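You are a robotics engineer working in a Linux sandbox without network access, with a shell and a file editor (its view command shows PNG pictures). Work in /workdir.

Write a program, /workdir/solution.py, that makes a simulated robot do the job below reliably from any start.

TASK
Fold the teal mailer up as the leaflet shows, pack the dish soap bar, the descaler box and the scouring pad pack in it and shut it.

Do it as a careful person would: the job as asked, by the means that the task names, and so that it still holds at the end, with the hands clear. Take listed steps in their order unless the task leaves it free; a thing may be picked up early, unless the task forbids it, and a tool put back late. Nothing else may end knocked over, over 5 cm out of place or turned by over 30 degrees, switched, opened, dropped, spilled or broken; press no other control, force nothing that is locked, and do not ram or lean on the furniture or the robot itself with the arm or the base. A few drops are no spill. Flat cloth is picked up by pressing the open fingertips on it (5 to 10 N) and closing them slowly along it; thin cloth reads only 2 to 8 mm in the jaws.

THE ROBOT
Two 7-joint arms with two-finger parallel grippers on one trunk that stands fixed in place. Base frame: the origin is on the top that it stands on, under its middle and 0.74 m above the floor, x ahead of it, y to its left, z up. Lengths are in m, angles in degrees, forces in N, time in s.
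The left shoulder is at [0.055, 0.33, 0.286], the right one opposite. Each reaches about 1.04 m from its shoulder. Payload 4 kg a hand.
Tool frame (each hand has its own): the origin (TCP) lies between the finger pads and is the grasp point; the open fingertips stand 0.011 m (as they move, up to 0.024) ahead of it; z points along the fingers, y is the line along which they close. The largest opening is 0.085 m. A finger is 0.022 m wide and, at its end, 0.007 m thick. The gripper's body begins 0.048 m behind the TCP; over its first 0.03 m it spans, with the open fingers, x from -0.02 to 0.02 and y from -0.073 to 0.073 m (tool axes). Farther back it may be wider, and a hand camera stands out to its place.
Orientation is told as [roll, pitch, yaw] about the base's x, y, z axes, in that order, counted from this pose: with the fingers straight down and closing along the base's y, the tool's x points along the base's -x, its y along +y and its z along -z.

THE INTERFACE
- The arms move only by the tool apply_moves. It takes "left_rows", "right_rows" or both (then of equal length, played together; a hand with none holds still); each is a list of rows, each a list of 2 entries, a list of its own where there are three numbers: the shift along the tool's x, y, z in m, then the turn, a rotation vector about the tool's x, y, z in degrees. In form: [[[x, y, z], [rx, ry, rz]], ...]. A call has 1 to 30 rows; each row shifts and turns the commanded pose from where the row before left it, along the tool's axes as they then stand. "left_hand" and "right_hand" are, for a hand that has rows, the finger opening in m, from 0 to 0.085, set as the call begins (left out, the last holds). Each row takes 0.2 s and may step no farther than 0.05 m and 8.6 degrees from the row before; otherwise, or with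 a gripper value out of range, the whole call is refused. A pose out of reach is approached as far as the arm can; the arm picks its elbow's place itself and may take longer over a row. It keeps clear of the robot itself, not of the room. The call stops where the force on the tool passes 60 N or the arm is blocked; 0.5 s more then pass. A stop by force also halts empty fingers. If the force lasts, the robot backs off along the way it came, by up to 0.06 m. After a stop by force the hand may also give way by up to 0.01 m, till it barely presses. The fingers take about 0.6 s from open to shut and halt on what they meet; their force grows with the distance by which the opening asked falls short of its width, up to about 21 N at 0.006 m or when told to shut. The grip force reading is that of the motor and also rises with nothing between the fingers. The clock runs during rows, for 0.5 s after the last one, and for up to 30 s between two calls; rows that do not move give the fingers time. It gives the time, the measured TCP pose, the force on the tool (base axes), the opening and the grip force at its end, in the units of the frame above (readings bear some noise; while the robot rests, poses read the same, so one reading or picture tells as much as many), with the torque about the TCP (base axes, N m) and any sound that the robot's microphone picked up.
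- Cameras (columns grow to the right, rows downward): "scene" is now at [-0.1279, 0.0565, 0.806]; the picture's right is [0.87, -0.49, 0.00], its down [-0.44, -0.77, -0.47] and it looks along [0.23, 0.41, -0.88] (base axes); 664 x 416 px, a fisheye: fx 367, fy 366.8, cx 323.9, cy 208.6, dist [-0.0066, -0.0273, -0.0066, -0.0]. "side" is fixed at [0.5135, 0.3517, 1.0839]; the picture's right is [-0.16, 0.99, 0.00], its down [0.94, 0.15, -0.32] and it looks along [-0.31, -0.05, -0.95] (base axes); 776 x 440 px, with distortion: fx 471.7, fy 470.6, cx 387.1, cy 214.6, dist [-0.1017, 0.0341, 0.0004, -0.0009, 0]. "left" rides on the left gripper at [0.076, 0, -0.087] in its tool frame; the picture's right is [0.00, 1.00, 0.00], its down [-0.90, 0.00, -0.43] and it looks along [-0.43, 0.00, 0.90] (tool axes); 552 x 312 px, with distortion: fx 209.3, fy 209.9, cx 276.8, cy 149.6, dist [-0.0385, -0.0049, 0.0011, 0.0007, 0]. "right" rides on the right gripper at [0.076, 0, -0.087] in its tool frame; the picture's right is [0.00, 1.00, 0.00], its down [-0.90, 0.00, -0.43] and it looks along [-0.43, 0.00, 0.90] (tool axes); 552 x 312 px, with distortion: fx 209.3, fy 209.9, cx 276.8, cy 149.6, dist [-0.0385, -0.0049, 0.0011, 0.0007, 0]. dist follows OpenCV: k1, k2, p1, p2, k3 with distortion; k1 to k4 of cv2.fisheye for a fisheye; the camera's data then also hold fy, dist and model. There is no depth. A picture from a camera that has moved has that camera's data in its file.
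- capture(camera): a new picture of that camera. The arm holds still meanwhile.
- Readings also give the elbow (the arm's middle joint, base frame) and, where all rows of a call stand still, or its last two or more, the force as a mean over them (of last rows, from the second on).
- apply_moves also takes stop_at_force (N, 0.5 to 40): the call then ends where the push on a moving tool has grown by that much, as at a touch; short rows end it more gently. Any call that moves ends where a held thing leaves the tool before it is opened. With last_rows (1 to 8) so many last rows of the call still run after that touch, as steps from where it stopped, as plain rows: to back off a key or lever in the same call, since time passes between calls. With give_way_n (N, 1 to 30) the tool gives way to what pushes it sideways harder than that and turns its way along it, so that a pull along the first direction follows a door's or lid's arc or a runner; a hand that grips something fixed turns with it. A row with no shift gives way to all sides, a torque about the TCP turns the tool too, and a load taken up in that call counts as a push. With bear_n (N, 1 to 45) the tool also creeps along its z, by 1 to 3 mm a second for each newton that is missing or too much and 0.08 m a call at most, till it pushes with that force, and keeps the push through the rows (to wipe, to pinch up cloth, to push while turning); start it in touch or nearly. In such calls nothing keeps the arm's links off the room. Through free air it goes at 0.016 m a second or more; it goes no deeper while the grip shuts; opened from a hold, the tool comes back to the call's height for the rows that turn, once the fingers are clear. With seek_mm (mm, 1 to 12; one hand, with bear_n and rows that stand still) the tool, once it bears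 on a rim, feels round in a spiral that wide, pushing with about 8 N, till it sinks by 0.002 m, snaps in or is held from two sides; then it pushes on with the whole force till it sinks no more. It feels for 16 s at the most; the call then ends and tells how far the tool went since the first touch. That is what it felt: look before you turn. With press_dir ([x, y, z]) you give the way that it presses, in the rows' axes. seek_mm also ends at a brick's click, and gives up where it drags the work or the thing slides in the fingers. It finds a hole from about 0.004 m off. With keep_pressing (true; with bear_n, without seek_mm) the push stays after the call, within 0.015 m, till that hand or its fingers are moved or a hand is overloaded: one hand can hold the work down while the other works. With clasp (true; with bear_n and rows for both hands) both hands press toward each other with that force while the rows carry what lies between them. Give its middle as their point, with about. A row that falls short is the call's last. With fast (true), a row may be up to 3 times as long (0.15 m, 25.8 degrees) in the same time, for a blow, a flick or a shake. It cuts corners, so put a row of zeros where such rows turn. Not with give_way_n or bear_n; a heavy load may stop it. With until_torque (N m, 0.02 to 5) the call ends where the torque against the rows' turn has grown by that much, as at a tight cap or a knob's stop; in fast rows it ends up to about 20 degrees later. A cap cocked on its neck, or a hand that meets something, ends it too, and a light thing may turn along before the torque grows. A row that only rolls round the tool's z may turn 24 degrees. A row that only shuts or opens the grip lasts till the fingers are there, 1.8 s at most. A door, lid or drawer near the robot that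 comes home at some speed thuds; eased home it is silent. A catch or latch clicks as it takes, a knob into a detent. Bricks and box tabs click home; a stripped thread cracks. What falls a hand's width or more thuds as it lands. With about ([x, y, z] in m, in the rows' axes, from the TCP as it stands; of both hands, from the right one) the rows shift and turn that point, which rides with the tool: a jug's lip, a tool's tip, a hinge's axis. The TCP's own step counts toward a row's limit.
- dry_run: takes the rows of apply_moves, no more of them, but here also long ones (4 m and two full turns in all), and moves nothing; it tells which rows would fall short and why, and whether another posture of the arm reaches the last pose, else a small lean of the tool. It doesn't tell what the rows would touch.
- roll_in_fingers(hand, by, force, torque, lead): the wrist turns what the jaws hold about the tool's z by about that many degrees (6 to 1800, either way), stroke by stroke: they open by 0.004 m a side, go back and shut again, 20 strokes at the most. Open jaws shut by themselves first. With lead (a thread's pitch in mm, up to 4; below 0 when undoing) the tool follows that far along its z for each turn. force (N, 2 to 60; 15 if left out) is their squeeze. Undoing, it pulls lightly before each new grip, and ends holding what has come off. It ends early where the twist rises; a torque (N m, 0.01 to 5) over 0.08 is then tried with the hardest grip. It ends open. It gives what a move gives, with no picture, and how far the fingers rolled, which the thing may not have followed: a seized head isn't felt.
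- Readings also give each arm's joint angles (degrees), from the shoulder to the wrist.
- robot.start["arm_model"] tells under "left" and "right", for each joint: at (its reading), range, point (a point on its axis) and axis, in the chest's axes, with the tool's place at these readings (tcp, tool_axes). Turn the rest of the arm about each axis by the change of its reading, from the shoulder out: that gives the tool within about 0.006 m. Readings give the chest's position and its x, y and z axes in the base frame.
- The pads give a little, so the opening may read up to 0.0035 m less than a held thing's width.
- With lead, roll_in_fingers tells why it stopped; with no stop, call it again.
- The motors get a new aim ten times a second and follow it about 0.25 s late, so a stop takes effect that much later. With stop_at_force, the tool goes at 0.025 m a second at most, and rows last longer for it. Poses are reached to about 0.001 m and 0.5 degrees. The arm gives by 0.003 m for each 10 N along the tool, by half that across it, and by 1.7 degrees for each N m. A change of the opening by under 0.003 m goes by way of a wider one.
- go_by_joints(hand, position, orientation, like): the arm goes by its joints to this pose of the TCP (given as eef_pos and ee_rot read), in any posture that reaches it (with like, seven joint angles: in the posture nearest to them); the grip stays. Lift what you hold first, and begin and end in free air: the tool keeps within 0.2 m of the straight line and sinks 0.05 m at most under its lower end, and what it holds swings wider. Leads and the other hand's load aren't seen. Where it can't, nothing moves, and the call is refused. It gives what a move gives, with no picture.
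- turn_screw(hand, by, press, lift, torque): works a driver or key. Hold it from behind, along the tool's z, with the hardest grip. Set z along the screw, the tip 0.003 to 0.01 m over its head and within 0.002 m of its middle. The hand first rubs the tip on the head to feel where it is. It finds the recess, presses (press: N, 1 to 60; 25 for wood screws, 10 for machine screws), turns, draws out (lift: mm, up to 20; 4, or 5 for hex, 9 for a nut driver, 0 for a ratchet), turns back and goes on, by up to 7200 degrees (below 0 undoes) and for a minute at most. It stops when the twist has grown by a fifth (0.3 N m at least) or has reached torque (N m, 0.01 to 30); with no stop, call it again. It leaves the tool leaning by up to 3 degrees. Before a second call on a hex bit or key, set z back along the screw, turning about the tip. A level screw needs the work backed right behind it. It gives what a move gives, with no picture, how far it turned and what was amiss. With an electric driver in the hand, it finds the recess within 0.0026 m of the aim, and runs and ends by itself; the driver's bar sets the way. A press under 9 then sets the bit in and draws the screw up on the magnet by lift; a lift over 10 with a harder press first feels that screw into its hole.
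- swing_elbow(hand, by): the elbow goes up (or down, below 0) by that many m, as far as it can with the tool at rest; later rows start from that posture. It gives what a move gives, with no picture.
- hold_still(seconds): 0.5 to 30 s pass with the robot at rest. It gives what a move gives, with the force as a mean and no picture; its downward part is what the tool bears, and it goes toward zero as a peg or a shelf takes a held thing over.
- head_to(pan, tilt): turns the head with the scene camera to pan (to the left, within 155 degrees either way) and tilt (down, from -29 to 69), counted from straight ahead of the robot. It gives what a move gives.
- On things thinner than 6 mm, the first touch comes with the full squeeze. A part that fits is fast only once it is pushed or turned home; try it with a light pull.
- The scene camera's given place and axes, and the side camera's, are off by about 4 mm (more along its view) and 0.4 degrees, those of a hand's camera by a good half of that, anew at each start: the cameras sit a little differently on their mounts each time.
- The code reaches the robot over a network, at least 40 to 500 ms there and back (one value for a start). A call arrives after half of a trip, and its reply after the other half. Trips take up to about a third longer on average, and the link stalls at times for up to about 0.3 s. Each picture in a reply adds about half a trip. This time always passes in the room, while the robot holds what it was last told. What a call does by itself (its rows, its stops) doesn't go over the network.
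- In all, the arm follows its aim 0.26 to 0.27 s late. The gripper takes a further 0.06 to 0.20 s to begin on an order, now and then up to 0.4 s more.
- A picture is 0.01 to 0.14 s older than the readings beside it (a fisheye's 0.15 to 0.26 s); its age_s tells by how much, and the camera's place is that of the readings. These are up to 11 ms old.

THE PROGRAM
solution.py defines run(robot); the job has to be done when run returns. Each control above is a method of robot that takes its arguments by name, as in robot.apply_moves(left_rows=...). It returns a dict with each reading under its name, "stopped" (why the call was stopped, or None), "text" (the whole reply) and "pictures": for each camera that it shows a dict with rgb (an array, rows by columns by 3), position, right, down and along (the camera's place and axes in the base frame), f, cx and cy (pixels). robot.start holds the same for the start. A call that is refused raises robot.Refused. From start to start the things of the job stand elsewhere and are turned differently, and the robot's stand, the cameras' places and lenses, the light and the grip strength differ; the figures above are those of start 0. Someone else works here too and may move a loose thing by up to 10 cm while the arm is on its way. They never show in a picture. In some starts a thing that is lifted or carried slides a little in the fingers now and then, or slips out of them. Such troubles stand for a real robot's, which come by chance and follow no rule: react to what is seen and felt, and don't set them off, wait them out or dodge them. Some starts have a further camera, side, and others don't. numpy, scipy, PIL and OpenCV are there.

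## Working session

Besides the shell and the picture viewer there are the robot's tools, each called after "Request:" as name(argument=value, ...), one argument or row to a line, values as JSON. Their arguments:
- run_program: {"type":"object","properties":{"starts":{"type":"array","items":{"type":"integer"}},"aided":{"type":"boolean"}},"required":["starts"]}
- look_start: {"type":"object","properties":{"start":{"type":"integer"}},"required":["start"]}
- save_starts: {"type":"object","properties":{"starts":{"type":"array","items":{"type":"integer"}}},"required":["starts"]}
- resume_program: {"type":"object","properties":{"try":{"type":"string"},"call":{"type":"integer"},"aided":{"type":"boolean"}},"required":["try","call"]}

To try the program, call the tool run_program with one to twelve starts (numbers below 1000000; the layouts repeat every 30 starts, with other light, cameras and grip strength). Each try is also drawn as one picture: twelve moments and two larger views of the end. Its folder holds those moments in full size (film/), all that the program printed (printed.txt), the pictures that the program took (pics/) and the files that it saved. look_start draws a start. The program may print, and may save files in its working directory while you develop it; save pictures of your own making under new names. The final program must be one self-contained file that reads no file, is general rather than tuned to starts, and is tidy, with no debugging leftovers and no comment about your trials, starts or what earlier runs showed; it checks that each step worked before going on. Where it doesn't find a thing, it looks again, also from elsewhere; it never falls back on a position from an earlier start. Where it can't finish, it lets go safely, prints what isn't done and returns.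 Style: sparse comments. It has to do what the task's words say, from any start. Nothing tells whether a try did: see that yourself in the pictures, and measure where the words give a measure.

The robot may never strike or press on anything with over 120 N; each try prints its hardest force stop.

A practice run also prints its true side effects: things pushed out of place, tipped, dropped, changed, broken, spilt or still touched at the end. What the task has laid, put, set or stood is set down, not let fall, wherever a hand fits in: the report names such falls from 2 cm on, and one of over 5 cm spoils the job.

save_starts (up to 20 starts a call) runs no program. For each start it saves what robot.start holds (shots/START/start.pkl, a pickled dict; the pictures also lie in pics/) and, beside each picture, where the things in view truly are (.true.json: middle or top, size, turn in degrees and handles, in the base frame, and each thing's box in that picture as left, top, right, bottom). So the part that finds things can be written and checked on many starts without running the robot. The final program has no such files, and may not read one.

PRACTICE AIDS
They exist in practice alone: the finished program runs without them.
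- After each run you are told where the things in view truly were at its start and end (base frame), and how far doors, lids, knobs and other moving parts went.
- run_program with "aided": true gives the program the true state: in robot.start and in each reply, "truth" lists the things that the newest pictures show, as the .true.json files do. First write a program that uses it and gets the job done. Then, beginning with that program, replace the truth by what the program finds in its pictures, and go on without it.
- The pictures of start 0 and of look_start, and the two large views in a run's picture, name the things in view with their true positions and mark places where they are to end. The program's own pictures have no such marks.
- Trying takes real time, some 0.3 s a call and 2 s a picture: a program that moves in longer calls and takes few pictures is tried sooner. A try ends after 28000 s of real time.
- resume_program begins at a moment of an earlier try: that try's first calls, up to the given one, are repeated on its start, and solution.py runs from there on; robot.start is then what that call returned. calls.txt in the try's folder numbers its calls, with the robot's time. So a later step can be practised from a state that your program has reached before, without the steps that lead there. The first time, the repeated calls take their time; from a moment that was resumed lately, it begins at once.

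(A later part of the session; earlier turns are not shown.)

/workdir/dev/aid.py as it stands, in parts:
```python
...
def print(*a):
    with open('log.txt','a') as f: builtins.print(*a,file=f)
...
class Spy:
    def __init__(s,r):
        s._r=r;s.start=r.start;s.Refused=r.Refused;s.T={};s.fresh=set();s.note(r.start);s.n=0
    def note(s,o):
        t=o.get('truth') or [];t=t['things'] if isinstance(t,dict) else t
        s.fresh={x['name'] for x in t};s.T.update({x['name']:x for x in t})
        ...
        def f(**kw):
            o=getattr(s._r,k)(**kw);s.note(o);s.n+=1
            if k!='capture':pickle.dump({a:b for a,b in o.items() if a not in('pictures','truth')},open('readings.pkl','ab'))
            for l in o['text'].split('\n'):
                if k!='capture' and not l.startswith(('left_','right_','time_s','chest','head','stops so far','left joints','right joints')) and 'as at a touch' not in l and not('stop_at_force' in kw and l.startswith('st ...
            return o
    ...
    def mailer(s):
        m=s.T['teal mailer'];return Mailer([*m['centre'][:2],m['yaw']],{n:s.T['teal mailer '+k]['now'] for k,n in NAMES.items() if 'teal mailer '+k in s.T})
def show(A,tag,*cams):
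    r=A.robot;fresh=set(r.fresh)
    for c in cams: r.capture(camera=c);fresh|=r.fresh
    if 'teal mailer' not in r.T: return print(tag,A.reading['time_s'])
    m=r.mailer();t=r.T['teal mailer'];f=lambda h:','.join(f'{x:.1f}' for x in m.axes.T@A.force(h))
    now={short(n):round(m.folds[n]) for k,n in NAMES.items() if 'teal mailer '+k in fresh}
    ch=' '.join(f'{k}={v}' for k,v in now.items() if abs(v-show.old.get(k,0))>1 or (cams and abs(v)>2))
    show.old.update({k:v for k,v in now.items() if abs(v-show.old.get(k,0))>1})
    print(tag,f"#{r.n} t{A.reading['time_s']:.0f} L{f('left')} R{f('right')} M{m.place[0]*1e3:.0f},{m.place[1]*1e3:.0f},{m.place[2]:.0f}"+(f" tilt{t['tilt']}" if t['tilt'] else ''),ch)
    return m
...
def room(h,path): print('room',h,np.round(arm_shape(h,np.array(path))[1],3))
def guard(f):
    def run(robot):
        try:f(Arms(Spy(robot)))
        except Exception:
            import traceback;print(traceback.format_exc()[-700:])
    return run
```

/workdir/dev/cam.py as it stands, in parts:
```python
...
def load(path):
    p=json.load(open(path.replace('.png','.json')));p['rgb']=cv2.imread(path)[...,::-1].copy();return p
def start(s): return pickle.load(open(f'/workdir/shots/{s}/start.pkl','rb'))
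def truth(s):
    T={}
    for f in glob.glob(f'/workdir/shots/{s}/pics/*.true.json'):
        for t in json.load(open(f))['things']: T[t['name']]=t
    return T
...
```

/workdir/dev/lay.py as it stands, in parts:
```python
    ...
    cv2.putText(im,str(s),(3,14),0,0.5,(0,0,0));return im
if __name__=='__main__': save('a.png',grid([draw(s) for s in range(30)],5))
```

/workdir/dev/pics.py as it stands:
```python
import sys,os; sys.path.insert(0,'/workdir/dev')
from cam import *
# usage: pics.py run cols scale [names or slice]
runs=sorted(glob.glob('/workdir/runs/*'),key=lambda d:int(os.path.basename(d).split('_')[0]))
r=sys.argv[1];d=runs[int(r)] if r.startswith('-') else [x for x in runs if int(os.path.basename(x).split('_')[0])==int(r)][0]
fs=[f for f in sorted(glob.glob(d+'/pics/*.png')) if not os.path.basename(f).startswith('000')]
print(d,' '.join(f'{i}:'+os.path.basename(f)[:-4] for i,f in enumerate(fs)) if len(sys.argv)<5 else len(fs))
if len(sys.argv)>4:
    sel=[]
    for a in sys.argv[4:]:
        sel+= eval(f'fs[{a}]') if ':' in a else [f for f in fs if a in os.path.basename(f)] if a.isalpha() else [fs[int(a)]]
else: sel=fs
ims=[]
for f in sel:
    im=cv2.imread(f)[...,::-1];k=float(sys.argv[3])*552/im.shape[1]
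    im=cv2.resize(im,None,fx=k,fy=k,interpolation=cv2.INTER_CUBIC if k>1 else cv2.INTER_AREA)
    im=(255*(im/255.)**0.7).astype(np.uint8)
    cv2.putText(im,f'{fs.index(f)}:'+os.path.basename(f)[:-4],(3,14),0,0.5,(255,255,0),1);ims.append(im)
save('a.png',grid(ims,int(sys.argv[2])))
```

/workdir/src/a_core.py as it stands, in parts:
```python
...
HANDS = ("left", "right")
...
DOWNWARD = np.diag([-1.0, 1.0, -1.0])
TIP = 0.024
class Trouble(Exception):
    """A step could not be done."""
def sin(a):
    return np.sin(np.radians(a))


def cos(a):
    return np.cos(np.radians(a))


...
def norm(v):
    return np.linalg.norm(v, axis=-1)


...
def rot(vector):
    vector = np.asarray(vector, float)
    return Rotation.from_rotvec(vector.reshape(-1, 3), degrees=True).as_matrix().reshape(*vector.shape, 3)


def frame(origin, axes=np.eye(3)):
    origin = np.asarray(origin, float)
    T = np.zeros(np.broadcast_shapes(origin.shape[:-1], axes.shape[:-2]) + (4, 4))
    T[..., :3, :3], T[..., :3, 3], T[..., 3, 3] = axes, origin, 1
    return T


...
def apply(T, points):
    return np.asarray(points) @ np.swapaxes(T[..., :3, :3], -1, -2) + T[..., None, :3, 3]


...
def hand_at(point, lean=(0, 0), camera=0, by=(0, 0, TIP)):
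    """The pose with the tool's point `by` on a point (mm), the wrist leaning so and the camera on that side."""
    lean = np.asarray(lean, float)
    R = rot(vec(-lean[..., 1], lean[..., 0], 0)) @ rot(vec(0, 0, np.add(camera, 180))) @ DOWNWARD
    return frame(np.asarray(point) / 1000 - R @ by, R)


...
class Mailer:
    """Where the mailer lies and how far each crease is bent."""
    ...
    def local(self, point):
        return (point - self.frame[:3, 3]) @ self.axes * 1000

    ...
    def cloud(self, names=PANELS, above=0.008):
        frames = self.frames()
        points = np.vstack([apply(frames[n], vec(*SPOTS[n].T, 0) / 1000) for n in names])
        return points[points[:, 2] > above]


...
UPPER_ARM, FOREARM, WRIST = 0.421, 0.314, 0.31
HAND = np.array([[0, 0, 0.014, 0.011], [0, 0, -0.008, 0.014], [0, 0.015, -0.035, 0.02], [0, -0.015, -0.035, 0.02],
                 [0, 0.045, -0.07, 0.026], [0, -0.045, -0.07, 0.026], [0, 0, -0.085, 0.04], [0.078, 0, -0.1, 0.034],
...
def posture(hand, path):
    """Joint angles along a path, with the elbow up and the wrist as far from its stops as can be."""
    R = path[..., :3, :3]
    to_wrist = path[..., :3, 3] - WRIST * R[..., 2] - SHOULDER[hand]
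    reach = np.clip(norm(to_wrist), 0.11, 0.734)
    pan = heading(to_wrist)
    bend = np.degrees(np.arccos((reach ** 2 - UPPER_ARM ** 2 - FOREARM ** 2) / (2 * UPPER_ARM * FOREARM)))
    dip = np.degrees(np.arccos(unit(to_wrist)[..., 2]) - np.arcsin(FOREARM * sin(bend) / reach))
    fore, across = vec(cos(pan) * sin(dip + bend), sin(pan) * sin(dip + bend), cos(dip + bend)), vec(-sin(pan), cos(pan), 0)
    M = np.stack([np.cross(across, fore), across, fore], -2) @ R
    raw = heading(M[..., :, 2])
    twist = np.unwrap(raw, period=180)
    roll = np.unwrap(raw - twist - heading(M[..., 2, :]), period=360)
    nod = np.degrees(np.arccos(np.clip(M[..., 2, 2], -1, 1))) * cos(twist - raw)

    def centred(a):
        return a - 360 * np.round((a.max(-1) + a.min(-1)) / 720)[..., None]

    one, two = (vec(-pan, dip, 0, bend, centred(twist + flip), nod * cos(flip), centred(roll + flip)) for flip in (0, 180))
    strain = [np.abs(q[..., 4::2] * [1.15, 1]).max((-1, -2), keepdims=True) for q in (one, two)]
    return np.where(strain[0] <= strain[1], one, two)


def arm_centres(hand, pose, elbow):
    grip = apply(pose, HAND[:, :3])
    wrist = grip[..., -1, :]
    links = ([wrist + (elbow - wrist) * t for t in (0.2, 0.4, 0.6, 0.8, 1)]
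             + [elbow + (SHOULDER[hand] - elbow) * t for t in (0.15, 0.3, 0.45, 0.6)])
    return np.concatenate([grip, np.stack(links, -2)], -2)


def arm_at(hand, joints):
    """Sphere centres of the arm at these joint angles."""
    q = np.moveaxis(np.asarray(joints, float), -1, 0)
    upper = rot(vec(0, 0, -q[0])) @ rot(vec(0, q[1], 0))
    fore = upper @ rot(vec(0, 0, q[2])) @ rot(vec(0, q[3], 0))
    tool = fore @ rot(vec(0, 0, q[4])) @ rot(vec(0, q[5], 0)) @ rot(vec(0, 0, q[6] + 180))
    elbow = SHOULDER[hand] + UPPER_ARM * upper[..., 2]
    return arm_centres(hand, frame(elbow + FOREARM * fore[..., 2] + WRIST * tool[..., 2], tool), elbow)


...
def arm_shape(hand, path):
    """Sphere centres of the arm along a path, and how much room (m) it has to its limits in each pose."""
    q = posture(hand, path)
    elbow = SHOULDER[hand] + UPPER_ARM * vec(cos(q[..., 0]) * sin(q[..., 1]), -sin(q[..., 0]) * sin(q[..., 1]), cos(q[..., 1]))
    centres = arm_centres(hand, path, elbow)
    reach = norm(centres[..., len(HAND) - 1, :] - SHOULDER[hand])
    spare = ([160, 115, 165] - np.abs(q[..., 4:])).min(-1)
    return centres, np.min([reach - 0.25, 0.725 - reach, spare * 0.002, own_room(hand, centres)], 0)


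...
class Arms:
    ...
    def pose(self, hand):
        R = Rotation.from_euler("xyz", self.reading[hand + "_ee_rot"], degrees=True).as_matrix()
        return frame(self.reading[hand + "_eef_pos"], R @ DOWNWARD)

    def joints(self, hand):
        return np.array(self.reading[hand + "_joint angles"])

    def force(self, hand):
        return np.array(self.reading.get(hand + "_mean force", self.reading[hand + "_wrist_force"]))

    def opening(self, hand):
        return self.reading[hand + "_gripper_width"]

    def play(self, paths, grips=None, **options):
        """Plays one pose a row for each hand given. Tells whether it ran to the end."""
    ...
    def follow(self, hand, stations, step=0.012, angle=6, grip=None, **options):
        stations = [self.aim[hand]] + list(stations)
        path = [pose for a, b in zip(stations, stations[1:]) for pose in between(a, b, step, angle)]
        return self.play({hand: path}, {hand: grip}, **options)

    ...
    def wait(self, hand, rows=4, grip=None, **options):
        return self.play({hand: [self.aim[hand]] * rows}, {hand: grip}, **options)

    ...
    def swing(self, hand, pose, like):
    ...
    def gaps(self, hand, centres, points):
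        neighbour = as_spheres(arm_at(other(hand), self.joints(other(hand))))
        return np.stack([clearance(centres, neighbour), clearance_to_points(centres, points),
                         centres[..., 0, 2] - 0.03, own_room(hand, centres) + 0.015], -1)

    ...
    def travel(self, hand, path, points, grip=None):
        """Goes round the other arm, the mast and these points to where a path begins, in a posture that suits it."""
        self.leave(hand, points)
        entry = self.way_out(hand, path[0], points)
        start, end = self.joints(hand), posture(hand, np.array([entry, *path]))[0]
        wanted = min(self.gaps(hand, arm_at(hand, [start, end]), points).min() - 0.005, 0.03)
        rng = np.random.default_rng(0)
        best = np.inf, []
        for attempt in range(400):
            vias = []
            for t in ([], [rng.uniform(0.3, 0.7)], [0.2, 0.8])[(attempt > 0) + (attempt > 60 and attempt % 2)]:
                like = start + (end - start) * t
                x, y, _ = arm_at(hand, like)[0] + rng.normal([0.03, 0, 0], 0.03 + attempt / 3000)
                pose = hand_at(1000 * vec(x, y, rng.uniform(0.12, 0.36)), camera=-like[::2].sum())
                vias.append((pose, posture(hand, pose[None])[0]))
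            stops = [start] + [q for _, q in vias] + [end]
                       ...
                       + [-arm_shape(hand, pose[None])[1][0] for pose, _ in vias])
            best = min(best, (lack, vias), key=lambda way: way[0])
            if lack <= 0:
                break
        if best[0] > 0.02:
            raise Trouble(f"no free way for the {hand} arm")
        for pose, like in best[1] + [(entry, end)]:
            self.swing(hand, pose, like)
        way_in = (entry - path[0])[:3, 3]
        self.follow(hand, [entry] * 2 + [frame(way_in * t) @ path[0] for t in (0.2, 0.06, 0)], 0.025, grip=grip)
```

```bash
cd /workdir && python3 - <<'E'
s=open('src/a_core.py').read()
s=s.replace('''def arm_at(hand, joints):
    """Sphere centres of the arm at these joint angles."""
''','''def forward(hand, joints):
    """The tool's pose and the elbow at these joint angles."""
''').replace('''    return arm_centres(hand, frame(elbow + FOREARM * fore[..., 2] + WRIST * tool[..., 2], tool), elbow)
''','''    return frame(elbow + FOREARM * fore[..., 2] + WRIST * tool[..., 2], tool), elbow


def arm_at(hand, joints):
    return arm_centres(hand, *forward(hand, joints))
''')
a=s.index("        rng = np.random.default_rng(0)\n        best = np.inf");b=s.index("        way_in =")
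s=s[:a]+'''
        def lack(vias):
            stops = np.array([start, *vias, end])
            legs = arm_at(hand, np.linspace(stops[:-1], stops[1:], 20))
            tips = legs[..., 0, :]
            return max(wanted - self.gaps(hand, legs, points).min(), (tips[[0, -1]].min(0) - tips)[..., 2].max() - 0.04,
                       norm(tips - np.linspace(tips[0], tips[-1], 20)).max() - 0.17)

        rng = np.random.default_rng(0)
        best = lack([]), []
        for count in (1, 2, 2, 3, 3):
            vias = np.linspace(start, end, count + 2)[1:-1]
            least = lack(vias)
            for _ in range(120):
                if best[0] <= 0:
                    break
                trial = np.clip(vias + rng.normal(0, rng.choice([4, 10, 20]), vias.shape), -STOPS, STOPS)
                least, vias = min((least, vias), (lack(trial), trial), key=lambda way: way[0])
                best = min(best, (least, vias), key=lambda way: way[0])
        if best[0] > 0.02:
            raise Trouble(f"no free way for the {hand} arm")
        for via in best[1]:
            self.swing(hand, forward(hand, via)[0], via)
        self.swing(hand, entry, end)
'''+s[b:]
s=s.replace("HAND = np.array([[0, 0, 0.014","STOPS = np.array([165, 120, 165, 141, 165, 112, 165])\nHAND = np.array([[0, 0, 0.014")
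open('src/a_core.py','w').write(s)
s=open('dev/aid.py').read()
s=s.replace("import traceback;print(traceback.format_exc()[-700:])","import traceback;print(repr(e),[(x.name,x.lineno) for x in traceback.extract_tb(e.__traceback__)][1:])").replace("except Exception:","except Exception as e:")
s=s.replace("s.note(r.start);s.n=0","s.note(r.start);s.n=0;pickle.dump({a:b for a,b in r.start.items() if a!='pictures'},open('start.pkl','wb'))")
s=s.replace("    m=r.mailer();t=","    pickle.dump(r.T,open('truth.pkl','ab'));m=r.mailer();t=")
open('dev/aid.py','w').write(s)
E
cat > dev/fake.py <<'E'
# kinematic stand-in: python3 dev/fake.py RUN [end]   (state at that run's beginning, or end)
import sys,os,glob,pickle,time
g={};exec(compile(open('/workdir/solution.py').read(),'solution.py','exec'),g);globals().update({k:v for k,v in g.items() if k not in('print','run')})
def many(f):
    o=[];f=open(f,'rb')
    while f.peek(1):o.append(pickle.load(f))
    return o
def ik(h,T,q):
    for _ in range(4):
        P=forward(h,q+np.vstack([np.zeros(7),np.eye(7)*.01]))[0]
        E=np.array([np.r_[(T-p)[:3,3],0.3*Rotation.from_matrix(T[:3,:3]@p[:3,:3].T).as_rotvec()] for p in P]);J=(E[0]-E[1:]).T/.01
        q=np.clip(q+J.T@np.linalg.solve(J@J.T+1e-8*np.eye(6),E[0]),[-175,-126,-175,2,-175,-117,-175],[175,126,175,145,175,117,175])
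    return q
class Fake:
    class Refused(Exception):pass
    def __init__(s,r,truth):
        s.r=dict(r,stopped=None,text='',truth=list(truth.values()));s.start=dict(s.r)
    def put(s,h,T,q):
        q=ik(h,T,np.array(q,float));F=forward(h,q)[0]
        s.r.update({h+'_eef_pos':F[:3,3],h+'_ee_rot':Rotation.from_matrix(F[:3,:3]@DOWNWARD).as_euler('xyz',degrees=True),h+'_joint angles':q})
    def apply_moves(s,**k):
        for h in HANDS:
            T=frame(s.r[h+'_eef_pos'],Rotation.from_euler('xyz',s.r[h+'_ee_rot'],degrees=True).as_matrix()@DOWNWARD)
            for a,b in k.get(h+'_rows',[]):
                assert norm(a)<=.05 and norm(b)<=8.6,(a,b)
                T=T@frame(a,rot(b));s.put(h,T,s.r[h+'_joint angles'])
            if h+'_hand' in k:s.r[h+'_gripper_width']=max(k[h+'_hand'],.003)
        return dict(s.r)
    def go_by_joints(s,hand,position,orientation,like):
        s.put(hand,frame(position,Rotation.from_euler('xyz',orientation,degrees=True).as_matrix()@DOWNWARD),like);return dict(s.r)
    def __getattr__(s,k): return lambda **kw:dict(s.r)
if __name__=='__main__':
    d=glob.glob('/workdir/runs/%03d_*'%int(sys.argv[1]))[0];end=len(sys.argv)>2
    os.makedirs('/tmp/fk',exist_ok=True);os.chdir('/tmp/fk');os.system('rm -f *')
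    t=time.time();g['run'](Fake(many(d+'/readings.pkl')[-1] if end else many(d+'/start.pkl')[0],many(d+'/truth.pkl')[-end]))
    print(round(time.time()-t,1),'s');os.system("grep -v ' #[0-9]* t' log.txt | cut -c1-200")
E
dev/mk e13; python3 - <<'E'
import sys;sys.path.insert(0,'/workdir/dev')
from fake import *
os.makedirs('/tmp/fk',exist_ok=True);os.chdir('/tmp/fk');os.system('rm -f *')
r=many('/workdir/runs/026_start20/readings.pkl')[0];r2=many('/workdir/runs/027_start20/readings.pkl')[0]
T={'teal mailer':dict(name='teal mailer',centre=[.32,-.045,0],yaw=-90,tilt=0)}
for k,v in(('front wall',76),('back wall',71),('lid',17)):T[k]=dict(name='teal mailer '+k,now=v)
t=time.time();g['run'](Fake(r2,T));print(time.time()-t);os.system("cut -c1-150 log.txt|head -6")
E
```

```text
start #1 t463 L0.7,0.1,-0.4 R3.1,-3.3,35.4 M320,-45,-90 fr=76 ba=71 li=17
room left [0.034 0.038 0.056 0.079 0.064 0.056]
   >> 
   >> 
   >> 
   >> 
0.23557543754577637
```

```bash
cd /workdir && sed -i "s/text=''/text='time_s'/" dev/fake.py; grep -v '>>' /tmp/fk/log.txt | cut -c1-150 | sed -n '3,4p;$p'
```

```text
left [  24.   30.    0.  138.   -0.   12. -114.] [  24.   30.    0.  138.   -0.   12. -114.]
edge #7 t463 L0.7,0.1,-0.4 R3.1,-3.3,35.4 M320,-45,-90 
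rel #20 t463 L0.7,0.1,-0.4 R3.1,-3.3,35.4 M320,-45,-90 fr=76 ba=71 li=17
```

Request:
resume_program(
  try="025_start20",
  call=156,
  aided=true,
)

```text
start 20: the program ran to its end; ended at 492 s after 20 calls; force stops 0; side effects: sink parcel is still touched; sink parcel left inner is still touched; picture: runs/028_start20/film.png
truly, at the start (base frame, m): teal mailer middle [0.253, -0.019, 0.002], turned 93.0 degrees; dish soap bar middle [0.254, 0.475, 0.009], turned 57.0 degrees; teal mailer inside top [0.249, -0.02, 0.003], turned 93.0 degrees; descaler box middle [-0.003, 0.202, 0.008], turned 38.0 degrees; scouring pad pack middle [0.221, 0.384, 0.008], turned -179.0 degrees; teal mailer front wall middle [0.342, -0.015, 0.002], turned to -0.0 degrees (shut 90.0, open 0.0); teal mailer right front ear middle [0.335, 0.098, 0.002], turned to -0.0 degrees (shut 90.0, open 0.0); teal mailer left front ear middle [0.346, -0.128, 0.002], turned to -0.0 degrees (shut 90.0, open 0.0); teal mailer right outer wall middle [0.247, 0.11, 0.002], turned to -0.0 degrees (shut 90.0, open 0.0); teal mailer right wall top middle [0.245, 0.15, 0.002], turned to 0.0 degrees (shut 90.0, open 0.0); teal mailer left outer wall middle [0.26, -0.149, 0.002], turned to -0.0 degrees (shut 90.0, open 0.0); teal mailer back wall middle [0.164, -0.024, 0.002], turned to -0.0 degrees (shut 90.0, open 0.0); teal mailer right inner wall middle [0.243, 0.189, 0.002], turned to 0.0 degrees (shut 90.0, open 0.0); teal mailer right back ear middle [0.16, 0.089, 0.002], turned to 0.0 degrees (shut 90.0, open 0.0); teal mailer left wall top middle [0.262, -0.189, 0.002], turned to 0.0 degrees (shut 90.0, open 0.0); teal mailer left back ear middle [0.171, -0.137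, 0.002], turned to 0.0 degrees (shut 90.0, open 0.0)
truly, at the end (base frame, m): teal mailer middle [0.32, -0.045, 0.002], turned -90.0 degrees; dish soap bar middle [0.254, 0.475, 0.009], turned 57.0 degrees; teal mailer inside top [0.324, -0.045, 0.003], turned -90.0 degrees; descaler box middle [-0.003, 0.202, 0.008], turned 38.0 degrees; scouring pad pack middle [0.221, 0.384, 0.008], turned -179.0 degrees; teal mailer left inner wall middle [0.32, 0.124, 0.048], turned to 85.1 degrees (shut 90.0, open 0.0); teal mailer right outer wall middle [0.32, -0.175, 0.002], turned to 0.1 degrees (shut 90.0, open 0.0); teal mailer left wall top middle [0.32, 0.124, 0.012], turned to 2.3 degrees (shut 90.0, open 0.0); teal mailer right front ear middle [0.257, -0.158, 0.035], turned to -5.4 degrees (shut 90.0, open 0.0); teal mailer right back ear middle [0.384, -0.158, 0.034], turned to -1.1 degrees (shut 90.0, open 0.0); teal mailer left outer wall middle [0.32, 0.085, 0.006], turned to 7.6 degrees (shut 90.0, open 0.0); teal mailer right wall top middle [0.32, -0.215, 0.002], turned to 0.4 degrees (shut 90.0, open 0.0); teal mailer front wall middle [0.259, -0.045, 0.037], turned to 76.0 degrees (shut 90.0, open 0.0); teal mailer left front ear middle [0.281, 0.052, 0.041], turned to 73.0 degrees (shut 90.0, open 0.0); teal mailer back wall middle [0.385, -0.045, 0.036], turned to 71.0 degrees (shut 90.0, open 0.0); teal mailer left back ear middle [0.363, 0.053, 0.042], turned to 69.4 degrees (shut 90.0, open 0.0)
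truly, parts that move: teal mailer front wall turns from 90 (shut) to 0 (open) degrees: -0 at the start, -0 to 76 on the way, 76 at the end; teal mailer right front ear turns from 90 (shut) to 0 (open) degrees: -0 at the start, -5.5 to -0 on the way, -5.4 at the end; teal mailer left front ear turns from 90 (shut) to 0 (open) degrees: -0 at the start, -0 to 73 on the way, 73 at the end; teal mailer right outer wall turns from 90 (shut) to 0 (open) degrees: -0 at the start, -0 to 0.1 on the way, 0.1 at the end; teal mailer right wall top turns from 90 (shut) to 0 (open) degrees: 0 at the start, 0 to 0.4 on the way, 0.4 at the end; teal mailer left outer wall turns from 90 (shut) to 0 (open) degrees: -0 at the start, -0 to 12.8 on the way, 7.6 at the end; teal mailer back wall turns from 90 (shut) to 0 (open) degrees: -0 at the start, -0 to 71 on the way, 71 at the end; teal mailer right inner wall turns from 90 (shut) to 0 (open) degrees: 0 at the start, -0.1 to 0 on the way, -0.1 at the end
```

```bash
cd /workdir && dev/log; python3 dev/pics.py -1 2 1.2 -4:
```

```text
/workdir/runs/028_start20 176 491.9 s capture
start #1 t461 L0.8,-0.1,0.3 R3.9,-3.3,36.5 M320,-45,-90 fr=76 ba=71 fe+=-6 fe-=73 be-=69
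room left [0.034 0.038 0.056 0.079 0.064 0.056]
left [  26.   30.    2.  138.   -4.   12. -110.] [  24.   30.    0.  138.    0.   12. -114.]
edge #7 t479 L-0.3,-0.4,-0.3 R2.8,-3.2,35.6 M320,-45,-90 
[-0.1  1.3  0.1]
mid #9 t481 L-5.4,-1.3,3.2 R2.7,-2.6,35.2 M320,-45,-90 fr=76 ba=71 fe+=-6 t-=14 i-=30
up #11 t483 L-1.1,0.0,0.0 R3.2,-3.5,35.4 M320,-45,-90 fr=76 ba=71 fe+=-6 fe-=73 be-=69 t-=14 i-=73
down #13 t485 L0.1,0.2,1.2 R3.1,-3.1,35.0 M320,-45,-90 fr=76 fe+=-5 fe-=73 be-=69 s-=10 t-=11 i-=124
in #17 t489 L-0.4,0.2,0.6 R2.9,-2.8,35.3 M320,-45,-90 fr=76 fe+=-5 fe-=73 be-=72 s-=12 t-=8 i-=130
rel #20 t492 L0.9,-0.0,0.1 R3.1,-2.5,34.7 M320,-45,-90 fr=76 ba=71 fe+=-5 fe-=73 be-=69 s-=8 t-=2 i-=85
/workdir/runs/028_start20 9
```

```bash
cd /workdir
cat > dev/e14.py <<'E'
def side(A,h,m,s):
    F=lambda w,z,l=0:d@m.frame@hand_at((s*w,-8,z),(s*l,0),90-90*s,(-0.011,0,TIP))
    d=np.eye(4);d=frame((A.aim[h]-F(243,0))[:3,3])
    up=[(242,0),(241.5,2),(240.5,6),(239,12)]+[(173.1+70*cos(a)+1.5*sin(a),58*sin(a)) for a in range(25,86,10)]
    A.play({h:[F(*q) for q in up]});show(A,'up','scene')
    room(h,[F(179,14,30)])
    A.follow(h,[F(182,50,20),F(179,14,30)]);show(A,'down','scene')
    P=lambda r,a:F(93.4+r*cos(a),1.5+r*sin(a),30)
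    A.follow(h,[P(85,a) for a in(12,20,30)],0.006);show(A,'30','scene')
    A.follow(h,[P(85,a) for a in(40,50,60)]);show(A,'60','scene');d=np.eye(4)
    A.follow(h,[P(72,62),P(60,70),P(60,80)]);show(A,'80','scene')
    A.follow(h,[P(60,89)],0.004);A.wait(h,10);show(A,'in','scene',h)
    A.follow(h,[F(150,58,30)]);return show(A,'rel','scene',h)
@guard
def run(A):
    m=show(A,'start','scene');m=side(A,'left',m,-1)
E
dev/mk e14; python3 - <<'E'
exec(open('/workdir/src/a_core.py').read())
m=Mailer([.32,-.045,-90])
print([arm_shape('left',(m.frame@hand_at((-179,-8,14),(-l,0),180,(-0.011,0,TIP)))[None])[1] for l in (0,10,20,30,40)])
E
```

```text
[array([0.06870519]), array([0.03758057]), array([0.01468338]), array([0.0030244]), array([0.00451552])]
```

Request:
resume_program(
  try="028_start20",
  call=163,
  aided=true,
)

```text
start 20: the program ran to its end; ended at 496 s after 18 calls; force stops 0; side effects: sink parcel is still touched; picture: runs/029_start20/film.png
truly, at the start (base frame, m): teal mailer middle [0.253, -0.019, 0.002], turned 93.0 degrees; dish soap bar middle [0.254, 0.475, 0.009], turned 57.0 degrees; teal mailer inside top [0.249, -0.02, 0.003], turned 93.0 degrees; descaler box middle [-0.003, 0.202, 0.008], turned 38.0 degrees; scouring pad pack middle [0.221, 0.384, 0.008], turned -179.0 degrees; teal mailer front wall middle [0.342, -0.015, 0.002], turned to -0.0 degrees (shut 90.0, open 0.0); teal mailer right front ear middle [0.335, 0.098, 0.002], turned to -0.0 degrees (shut 90.0, open 0.0); teal mailer left front ear middle [0.346, -0.128, 0.002], turned to -0.0 degrees (shut 90.0, open 0.0); teal mailer right outer wall middle [0.247, 0.11, 0.002], turned to -0.0 degrees (shut 90.0, open 0.0); teal mailer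 right wall top middle [0.245, 0.15, 0.002], turned to 0.0 degrees (shut 90.0, open 0.0); teal mailer left outer wall middle [0.26, -0.149, 0.002], turned to -0.0 degrees (shut 90.0, open 0.0); teal mailer back wall middle [0.164, -0.024, 0.002], turned to -0.0 degrees (shut 90.0, open 0.0); teal mailer right inner wall middle [0.243, 0.189, 0.002], turned to 0.0 degrees (shut 90.0, open 0.0); teal mailer right back ear middle [0.16, 0.089, 0.002], turned to 0.0 degrees (shut 90.0, open 0.0); teal mailer left wall top middle [0.262, -0.189, 0.002], turned to 0.0 degrees (shut 90.0, open 0.0); teal mailer left back ear middle [0.171, -0.137, 0.002], turned to 0.0 degrees (shut 90.0, open 0.0)
truly, at the end (base frame, m): teal mailer middle [0.32, -0.045, 0.002], turned -90.0 degrees; dish soap bar middle [0.254, 0.475, 0.009], turned 57.0 degrees; teal mailer inside top [0.324, -0.045, 0.003], turned -90.0 degrees; descaler box middle [-0.003, 0.202, 0.008], turned 38.0 degrees; scouring pad pack middle [0.221, 0.384, 0.008], turned -179.0 degrees; teal mailer left inner wall middle [0.32, 0.114, 0.094], turned to 30.5 degrees (shut 90.0, open 0.0); teal mailer left wall top middle [0.32, 0.101, 0.057], turned to -4.5 degrees (shut 90.0, open 0.0); teal mailer right outer wall middle [0.32, -0.175, 0.002], turned to 0.1 degrees (shut 90.0, open 0.0); teal mailer left outer wall middle [0.32, 0.074, 0.028], turned to 46.7 degrees (shut 90.0, open 0.0); teal mailer right front ear middle [0.256, -0.158, 0.035], turned to -5.4 degrees (shut 90.0, open 0.0); teal mailer right back ear middle [0.387, -0.158, 0.034], turned to -1.1 degrees (shut 90.0, open 0.0); teal mailer left front ear middle [0.28, 0.052, 0.041], turned to 73.0 degrees (shut 90.0, open 0.0); teal mailer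 right wall top middle [0.32, -0.215, 0.002], turned to 0.4 degrees (shut 90.0, open 0.0); teal mailer left back ear middle [0.366, 0.053, 0.042], turned to 69.4 degrees (shut 90.0, open 0.0); teal mailer front wall middle [0.258, -0.045, 0.036], turned to 74.2 degrees (shut 90.0, open 0.0); teal mailer back wall middle [0.387, -0.045, 0.035], turned to 67.1 degrees (shut 90.0, open 0.0)
truly, parts that move: teal mailer front wall turns from 90 (shut) to 0 (open) degrees: -0 at the start, -0 to 76 on the way, 74.2 at the end; teal mailer right front ear turns from 90 (shut) to 0 (open) degrees: -0 at the start, -5.5 to -0 on the way, -5.4 at the end; teal mailer left front ear turns from 90 (shut) to 0 (open) degrees: -0 at the start, -0 to 89.8 on the way, 73 at the end; teal mailer right outer wall turns from 90 (shut) to 0 (open) degrees: -0 at the start, -0 to 0.1 on the way, 0.1 at the end; teal mailer right wall top turns from 90 (shut) to 0 (open) degrees: 0 at the start, 0 to 0.4 on the way, 0.4 at the end; teal mailer left outer wall turns from 90 (shut) to 0 (open) degrees: -0 at the start, -0 to 90.2 on the way, 46.7 at the end; teal mailer back wall turns from 90 (shut) to 0 (open) degrees: -0 at the start, -0 to 71 on the way, 67.1 at the end; teal mailer right inner wall turns from 90 (shut) to 0 (open) degrees: 0 at the start, -0.1 to 0 on the way, -0.1 at the end
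```

```bash
cd /workdir && dev/log; python3 dev/pics.py -1 2 1.2 -4:
```

```text
/workdir/runs/029_start20 181 496.3 s capture
start #1 t479 L0.3,0.1,0.3 R3.6,-3.0,36.3 M320,-45,-90 fr=76 ba=71 fe+=-6
up #3 t482 L-0.2,0.2,-0.2 R3.0,-2.9,35.1 M320,-45,-90 fr=76 ba=71 fe+=-6 fe-=73 be-=69 s-=6 t-=12 i-=65
room left [0.003]
down #5 t484 L-0.5,1.2,0.5 R3.5,-2.6,35.6 M320,-45,-90 fr=76 ba=71 fe+=-5 fe-=73 be-=69 s-=6 t-=6 i-=50
30 #7 t486 L-1.1,-0.8,0.4 R4.3,-2.4,35.7 M320,-45,-90 fr=76 ba=71 fe+=-5 fe-=73 be-=69 s-=27 t-=5 i-=39
60 #9 t488 L-1.3,-0.6,0.6 R3.5,-2.4,34.0 M320,-45,-90 fr=75 ba=68 fe+=-5 fe-=77 be-=74 s-=57 t-=4 i-=37
80 #11 t490 L-2.0,0.0,-1.2 R2.9,-2.1,35.2 M320,-45,-90 fr=74 ba=67 fe+=-5 fe-=87 be-=86 s-=82 t-=-4 i-=31
in #15 t494 L-1.7,0.0,-0.3 R3.0,-2.7,35.3 M320,-45,-90 fr=74 fe+=-5 fe-=90 be-=90 s-=90 t-=-4 i-=30
rel #18 t496 L0.1,0.4,0.3 R3.0,-2.4,34.8 M320,-45,-90 fr=74 ba=67 fe+=-5 fe-=73 be-=69 s-=47 t-=-4 i-=30
/workdir/runs/029_start20 10
```

View /workdir/v/a.png

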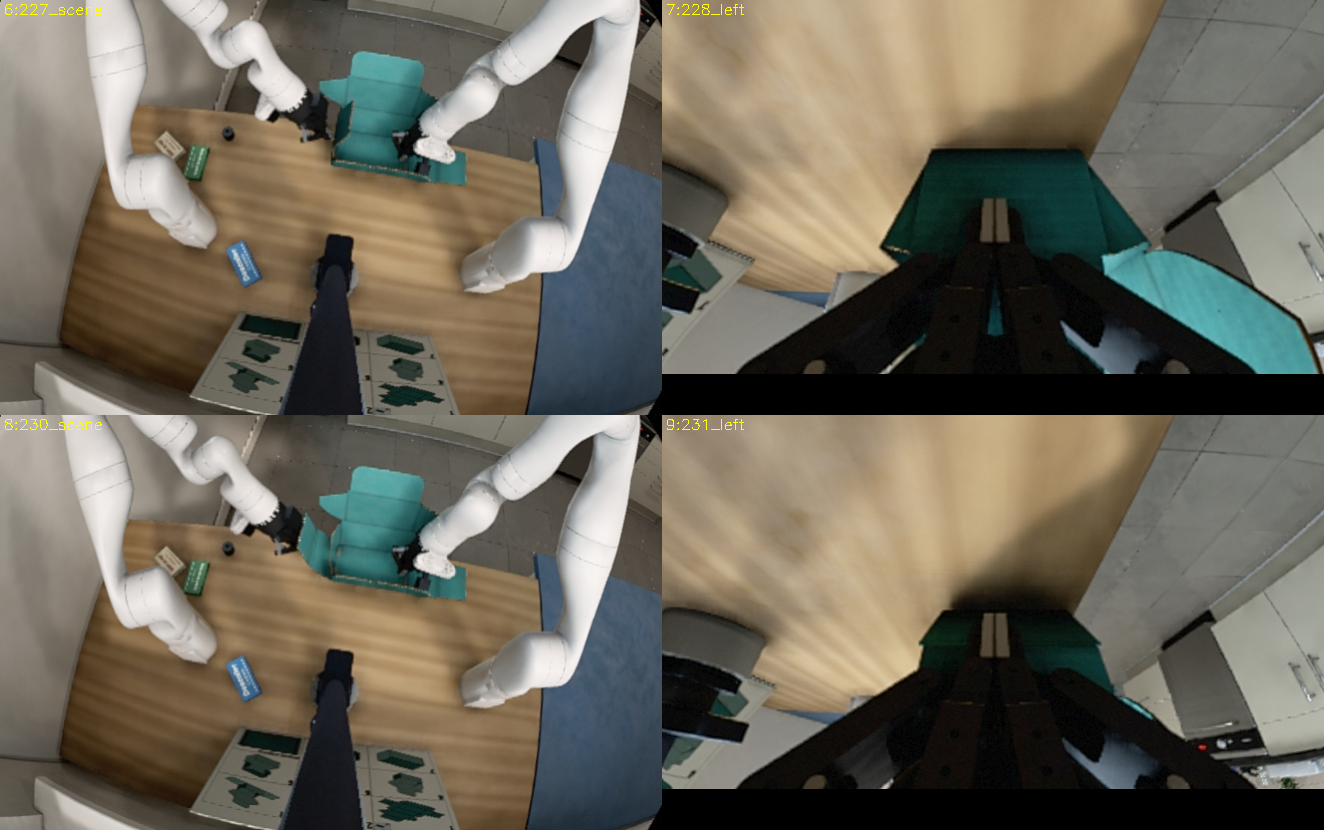

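```bash
cd /workdir
cat > dev/e15.py <<'E'
def roll(A,h,m,s):
    g=0.05
    O=lambda w,z,l,g=g:m.frame@hand_at((s*w,0,z),(s*l,0),270,(0,-s*g/2,np.interp(g,[.02,.045,.06],[.024,.0219,.0189])))
    path=[O(221,80,30),O(165,62,30),O(150,56,30),O(96,56,30),O(96,52,15),O(96,42,0)];room(h,path)
    print(np.round(m.local(path[-1][:3,3])))
    A.travel(h,path,m.cloud(),g)
    for i,p in enumerate(path[1:]):A.follow(h,[p],0.008,4);show(A,f'p{i}','scene')
    show(A,'',h)
    for g in(0.035,0.022,0.014,0.0):
        A.follow(h,[O(95.5,40,0,max(g,0.011))],0.003,grip=g);A.wait(h);show(A,f'g{g} {A.opening(h)}','scene',h)
    A.wait(h,10);A.wait(h,4,0.025);show(A,'open','scene',h)
@guard
def run(A):
    m=show(A,'start','scene','left');m=roll(A,'left',m,-1)
E
dev/mk e15; python3 dev/fake.py 29 end
```

```text
room left [ 0.026  0.029  0.031  0.051  0.029 -0.04 ]
[-71.   0.  63.]
0.2 s
```

```bash
cd /workdir && sed -i 's/\[1.15, 1\]/[1.4, 1]/' src/a_core.py && sed -i 's/A.travel(h,path,m.cloud(),g)$/print(np.round(posture(h,np.array(path))));A.travel(h,path,m.cloud(),g);joints(A,h)/; s/    show(A,.., h)/&/' dev/e15.py && dev/mk e15; python3 dev/fake.py 29 end
```

```text
room left [ 0.026  0.029  0.031  0.051 -0.046 -0.129]
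[-71.   0.  63.]
[[   2.   22.    0.  139.  -62.   34. -125.]
 [  14.   26.    0.  139.  -77.   30. -121.]
 [  17.   28.    0.  138.  -82.   29. -119.]
 [  27.   29.    0.  134.  -86.   26. -125.]
 [  40.   28.    0.  125.  -34.   21. -188.]
 [  49.   33.    0.  114.    0.   32. -229.]]
left [  -0.   22.   -3.  139.  -61.   33. -126.] [   2.   22.    0.  139.  -62.   34. -125.]
0.2 s
```

```bash
cd /workdir && sed -i 's/np.abs(q\[..., 4::2\] \* \[1.4, 1\])/(np.abs(q[..., 4::2]) - [20, 0])/; s/spare = (\[160, 115, 165\]/spare = ([185, 115, 165]/' src/a_core.py && dev/mk e15; python3 dev/fake.py 29 end | tail -3
```

```text
 [ 49.  33.   0. 114. 180. -32. -49.]]
left [ -0.  22.  -3. 139. 119. -33.  54.] [  2.  22.   0. 139. 118. -34.  55.]
0.2 s
```

Request:
resume_program(
  try="029_start20",
  call=181,
  aided=true,
)

```text
start 20: the program ran to its end; ended at 541 s after 37 calls; force stops 0; side effects: sink parcel is still touched; sink parcel left side is still touched; sink parcel left roll is still touched; sink parcel left inner is still touched; picture: runs/030_start20/film.png
truly, at the start (base frame, m): teal mailer middle [0.253, -0.019, 0.002], turned 93.0 degrees; dish soap bar middle [0.254, 0.475, 0.009], turned 57.0 degrees; teal mailer inside top [0.249, -0.02, 0.003], turned 93.0 degrees; descaler box middle [-0.003, 0.202, 0.008], turned 38.0 degrees; scouring pad pack middle [0.221, 0.384, 0.008], turned -179.0 degrees; teal mailer front wall middle [0.342, -0.015, 0.002], turned to -0.0 degrees (shut 90.0, open 0.0); teal mailer right front ear middle [0.335, 0.098, 0.002], turned to -0.0 degrees (shut 90.0, open 0.0); teal mailer left front ear middle [0.346, -0.128, 0.002], turned to -0.0 degrees (shut 90.0, open 0.0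); teal mailer right outer wall middle [0.247, 0.11, 0.002], turned to -0.0 degrees (shut 90.0, open 0.0); teal mailer right wall top middle [0.245, 0.15, 0.002], turned to 0.0 degrees (shut 90.0, open 0.0); teal mailer left outer wall middle [0.26, -0.149, 0.002], turned to -0.0 degrees (shut 90.0, open 0.0); teal mailer back wall middle [0.164, -0.024, 0.002], turned to -0.0 degrees (shut 90.0, open 0.0); teal mailer right inner wall middle [0.243, 0.189, 0.002], turned to 0.0 degrees (shut 90.0, open 0.0); teal mailer right back ear middle [0.16, 0.089, 0.002], turned to 0.0 degrees (shut 90.0, open 0.0); teal mailer left wall top middle [0.262, -0.189, 0.002], turned to 0.0 degrees (shut 90.0, open 0.0); teal mailer left back ear middle [0.171, -0.137, 0.002], turned to 0.0 degrees (shut 90.0, open 0.0)
truly, at the end (base frame, m): teal mailer middle [0.32, -0.044, 0.002], turned -90.0 degrees; dish soap bar middle [0.254, 0.475, 0.009], turned 57.0 degrees; teal mailer inside top [0.324, -0.044, 0.003], turned -90.0 degrees; descaler box middle [-0.003, 0.202, 0.008], turned 38.0 degrees; scouring pad pack middle [0.221, 0.384, 0.008], turned -179.0 degrees; teal mailer left inner wall middle [0.32, 0.025, 0.067], turned to 108.8 degrees (shut 90.0, open 0.0); teal mailer left wall top middle [0.32, 0.059, 0.077], turned to 11.9 degrees (shut 90.0, open 0.0); teal mailer left outer wall middle [0.32, 0.054, 0.038], turned to 82.0 degrees (shut 90.0, open 0.0); teal mailer left front ear middle [0.277, 0.047, 0.043], turned to 86.1 degrees (shut 90.0, open 0.0); teal mailer left back ear middle [0.367, 0.047, 0.043], turned to 85.5 degrees (shut 90.0, open 0.0); teal mailer right outer wall middle [0.321, -0.174, 0.002], turned to 0.2 degrees (shut 90.0, open 0.0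); teal mailer right front ear middle [0.254, -0.158, 0.034], turned to -5.4 degrees (shut 90.0, open 0.0); teal mailer right back ear middle [0.388, -0.158, 0.033], turned to -1.1 degrees (shut 90.0, open 0.0); teal mailer right wall top middle [0.321, -0.214, 0.002], turned to 0.4 degrees (shut 90.0, open 0.0); teal mailer front wall middle [0.255, -0.045, 0.035], turned to 69.4 degrees (shut 90.0, open 0.0); teal mailer back wall middle [0.389, -0.044, 0.035], turned to 64.7 degrees (shut 90.0, open 0.0)
truly, parts that move: teal mailer front wall turns from 90 (shut) to 0 (open) degrees: -0 at the start, -0 to 76 on the way, 69.4 at the end; teal mailer right front ear turns from 90 (shut) to 0 (open) degrees: -0 at the start, -5.5 to -0 on the way, -5.4 at the end; teal mailer left front ear turns from 90 (shut) to 0 (open) degrees: -0 at the start, -0 to 115.8 on the way, 86.1 at the end; teal mailer right outer wall turns from 90 (shut) to 0 (open) degrees: -0 at the start, -0 to 0.2 on the way, 0.2 at the end; teal mailer right wall top turns from 90 (shut) to 0 (open) degrees: 0 at the start, 0 to 0.4 on the way, 0.4 at the end; teal mailer left outer wall turns from 90 (shut) to 0 (open) degrees: -0 at the start, -0 to 97.8 on the way, 82 at the end; teal mailer back wall turns from 90 (shut) to 0 (open) degrees: -0 at the start, -0 to 71 on the way, 64.7 at the end; teal mailer right inner wall turns from 90 (shut) to 0 (open) degrees: 0 at the start, -0.1 to 0 on the way, -0.1 at the end
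```

```bash
cd /workdir && dev/log | grep -v '^.\['; python3 dev/pics.py -1 2 1.2 -4:
```

```text
/workdir/runs/030_start20 218 541.0 s capture
start #2 t496 L-0.3,0.7,-0.3 R3.4,-2.6,35.1 M320,-45,-90 fr=74 ba=67 fe+=-5 fe-=73 be-=69 s-=47 t-=-4 i-=30
room left [0.026 0.029 0.031 0.051 0.079 0.01 ]
[-71.   0.  63.]
left [ -1.  22.  -5. 139. 119. -32.  53.] [  3.  22.   0. 139. 118. -34.  55.]
p0 #8 t512 L-0.9,-0.8,-0.3 R2.5,-2.7,34.3 M320,-45,-90 fr=74 fe+=-5 fe-=82 be-=80 s-=71 t-=-2 i-=36
p1 #10 t513 L-1.3,0.2,1.0 R2.3,-1.9,34.3 M320,-45,-90 fr=74 fe+=-5 fe-=87 be-=86 s-=83 i-=34
p2 #12 t516 L-2.4,0.3,0.0 R3.0,-2.4,34.8 M320,-45,-90 fr=71 fe+=-5 fe-=116 be-=108 s-=98 t-=10 i-=42
p3 #14 t517 L-1.8,0.7,3.0 R3.6,-2.3,34.4 M320,-45,-90 fr=70 fe+=-5 fe-=109 be-=106 s-=97 t-=15 i-=60
p4 #16 t519 L-0.3,0.9,3.6 R1.8,-2.2,34.1 M320,-45,-90 fr=70 ba=65 fe+=-5 fe-=105 be-=102 s-=95 t-=18 i-=88
 #17 t519 L-0.3,0.9,3.6 R1.8,-2.2,34.1 M320,-45,-90 fr=70 ba=65 fe+=-5 fe-=105 be-=102 s-=95 t-=18 i-=88
g0.035 0.0586 #21 t522 L-0.2,0.8,3.7 R2.7,-2.0,35.0 M320,-45,-90 fr=69 ba=65 fe+=-5 fe-=91 be-=91 s-=91 t-=18 i-=94
g0.022 0.0579 #25 t525 L0.0,0.6,3.5 R2.7,-2.2,35.0 M320,-45,-90 fr=70 ba=65 fe+=-5 fe-=88 be-=88 s-=86 t-=18 i-=98
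g0.014 0.0504 #29 t528 L1.1,0.4,3.7 R2.5,-2.2,35.0 M320,-45,-90 fr=70 ba=65 fe+=-5 fe-=86 be-=85 s-=82 t-=15 i-=105
g0.0 0.0504 #33 t531 L2.8,0.9,3.6 R2.6,-2.0,34.9 M320,-45,-90 fr=69 ba=65 fe+=-5 fe-=86 be-=85 s-=81 t-=14 i-=106
open #37 t541 L0.3,-0.1,2.3 R2.3,-2.1,35.0 M320,-44,-90 fr=69 ba=65 fe+=-5 fe-=86 be-=86 s-=82 t-=12 i-=109
/workdir/runs/030_start20 19
```

```bash
cd /workdir && python3 dev/pics.py -1 2 1.2 7 8 14 16
```

```text
/workdir/runs/030_start20 19
```

View /workdir/v/a.png

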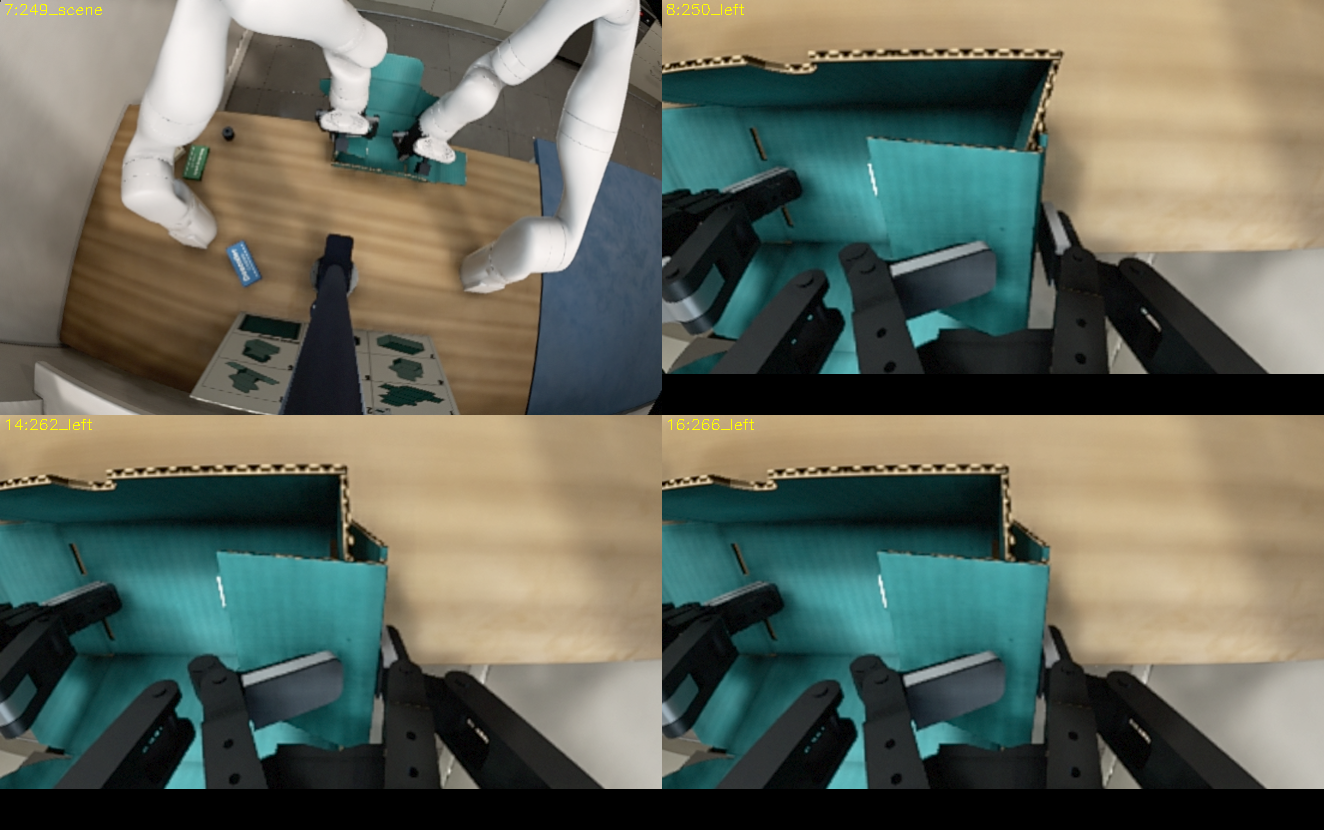

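```bash
cd /workdir
cat > dev/e16.py <<'E'
def roll(A,h,m,s):
    F=lambda w,z,l:m.frame@hand_at((s*w,-4,z),(s*l,0),90-90*s,(0.011,0,TIP))
    path=[F(200,104,20),F(116,116,15),F(80,114,8),F(62,100,0),F(48,80,0),F(54,58,0),F(65,38,-4),F(76,28,-9)];room(h,path)
    A.follow(h,[F(200,60,25)]+path[:2],0.02)
    for i,p in enumerate(path[2:]):A.follow(h,[p],0.008,4);show(A,f'p{i}',h)
    for w in (80,83,85,87,89):
        A.follow(h,[F(w,26,-11)],0.002);A.wait(h);show(A,f'w{w} {m.local(apply(A.pose(h),[[0.011,0,TIP]])[0]).round(1)}',h)
        if norm(A.force(h))>18:break
    show(A,'','scene');A.follow(h,[F(65,35,-5)]);A.wait(h);show(A,'back','scene',h)
@guard
def run(A):
    m=show(A,'start','scene','left');m=roll(A,'left',m,-1)
E
dev/mk e16; python3 dev/fake.py 29 end
```

```text
room left [0.048 0.101 0.074 0.047 0.044 0.045 0.037 0.028]
0.2 s
```

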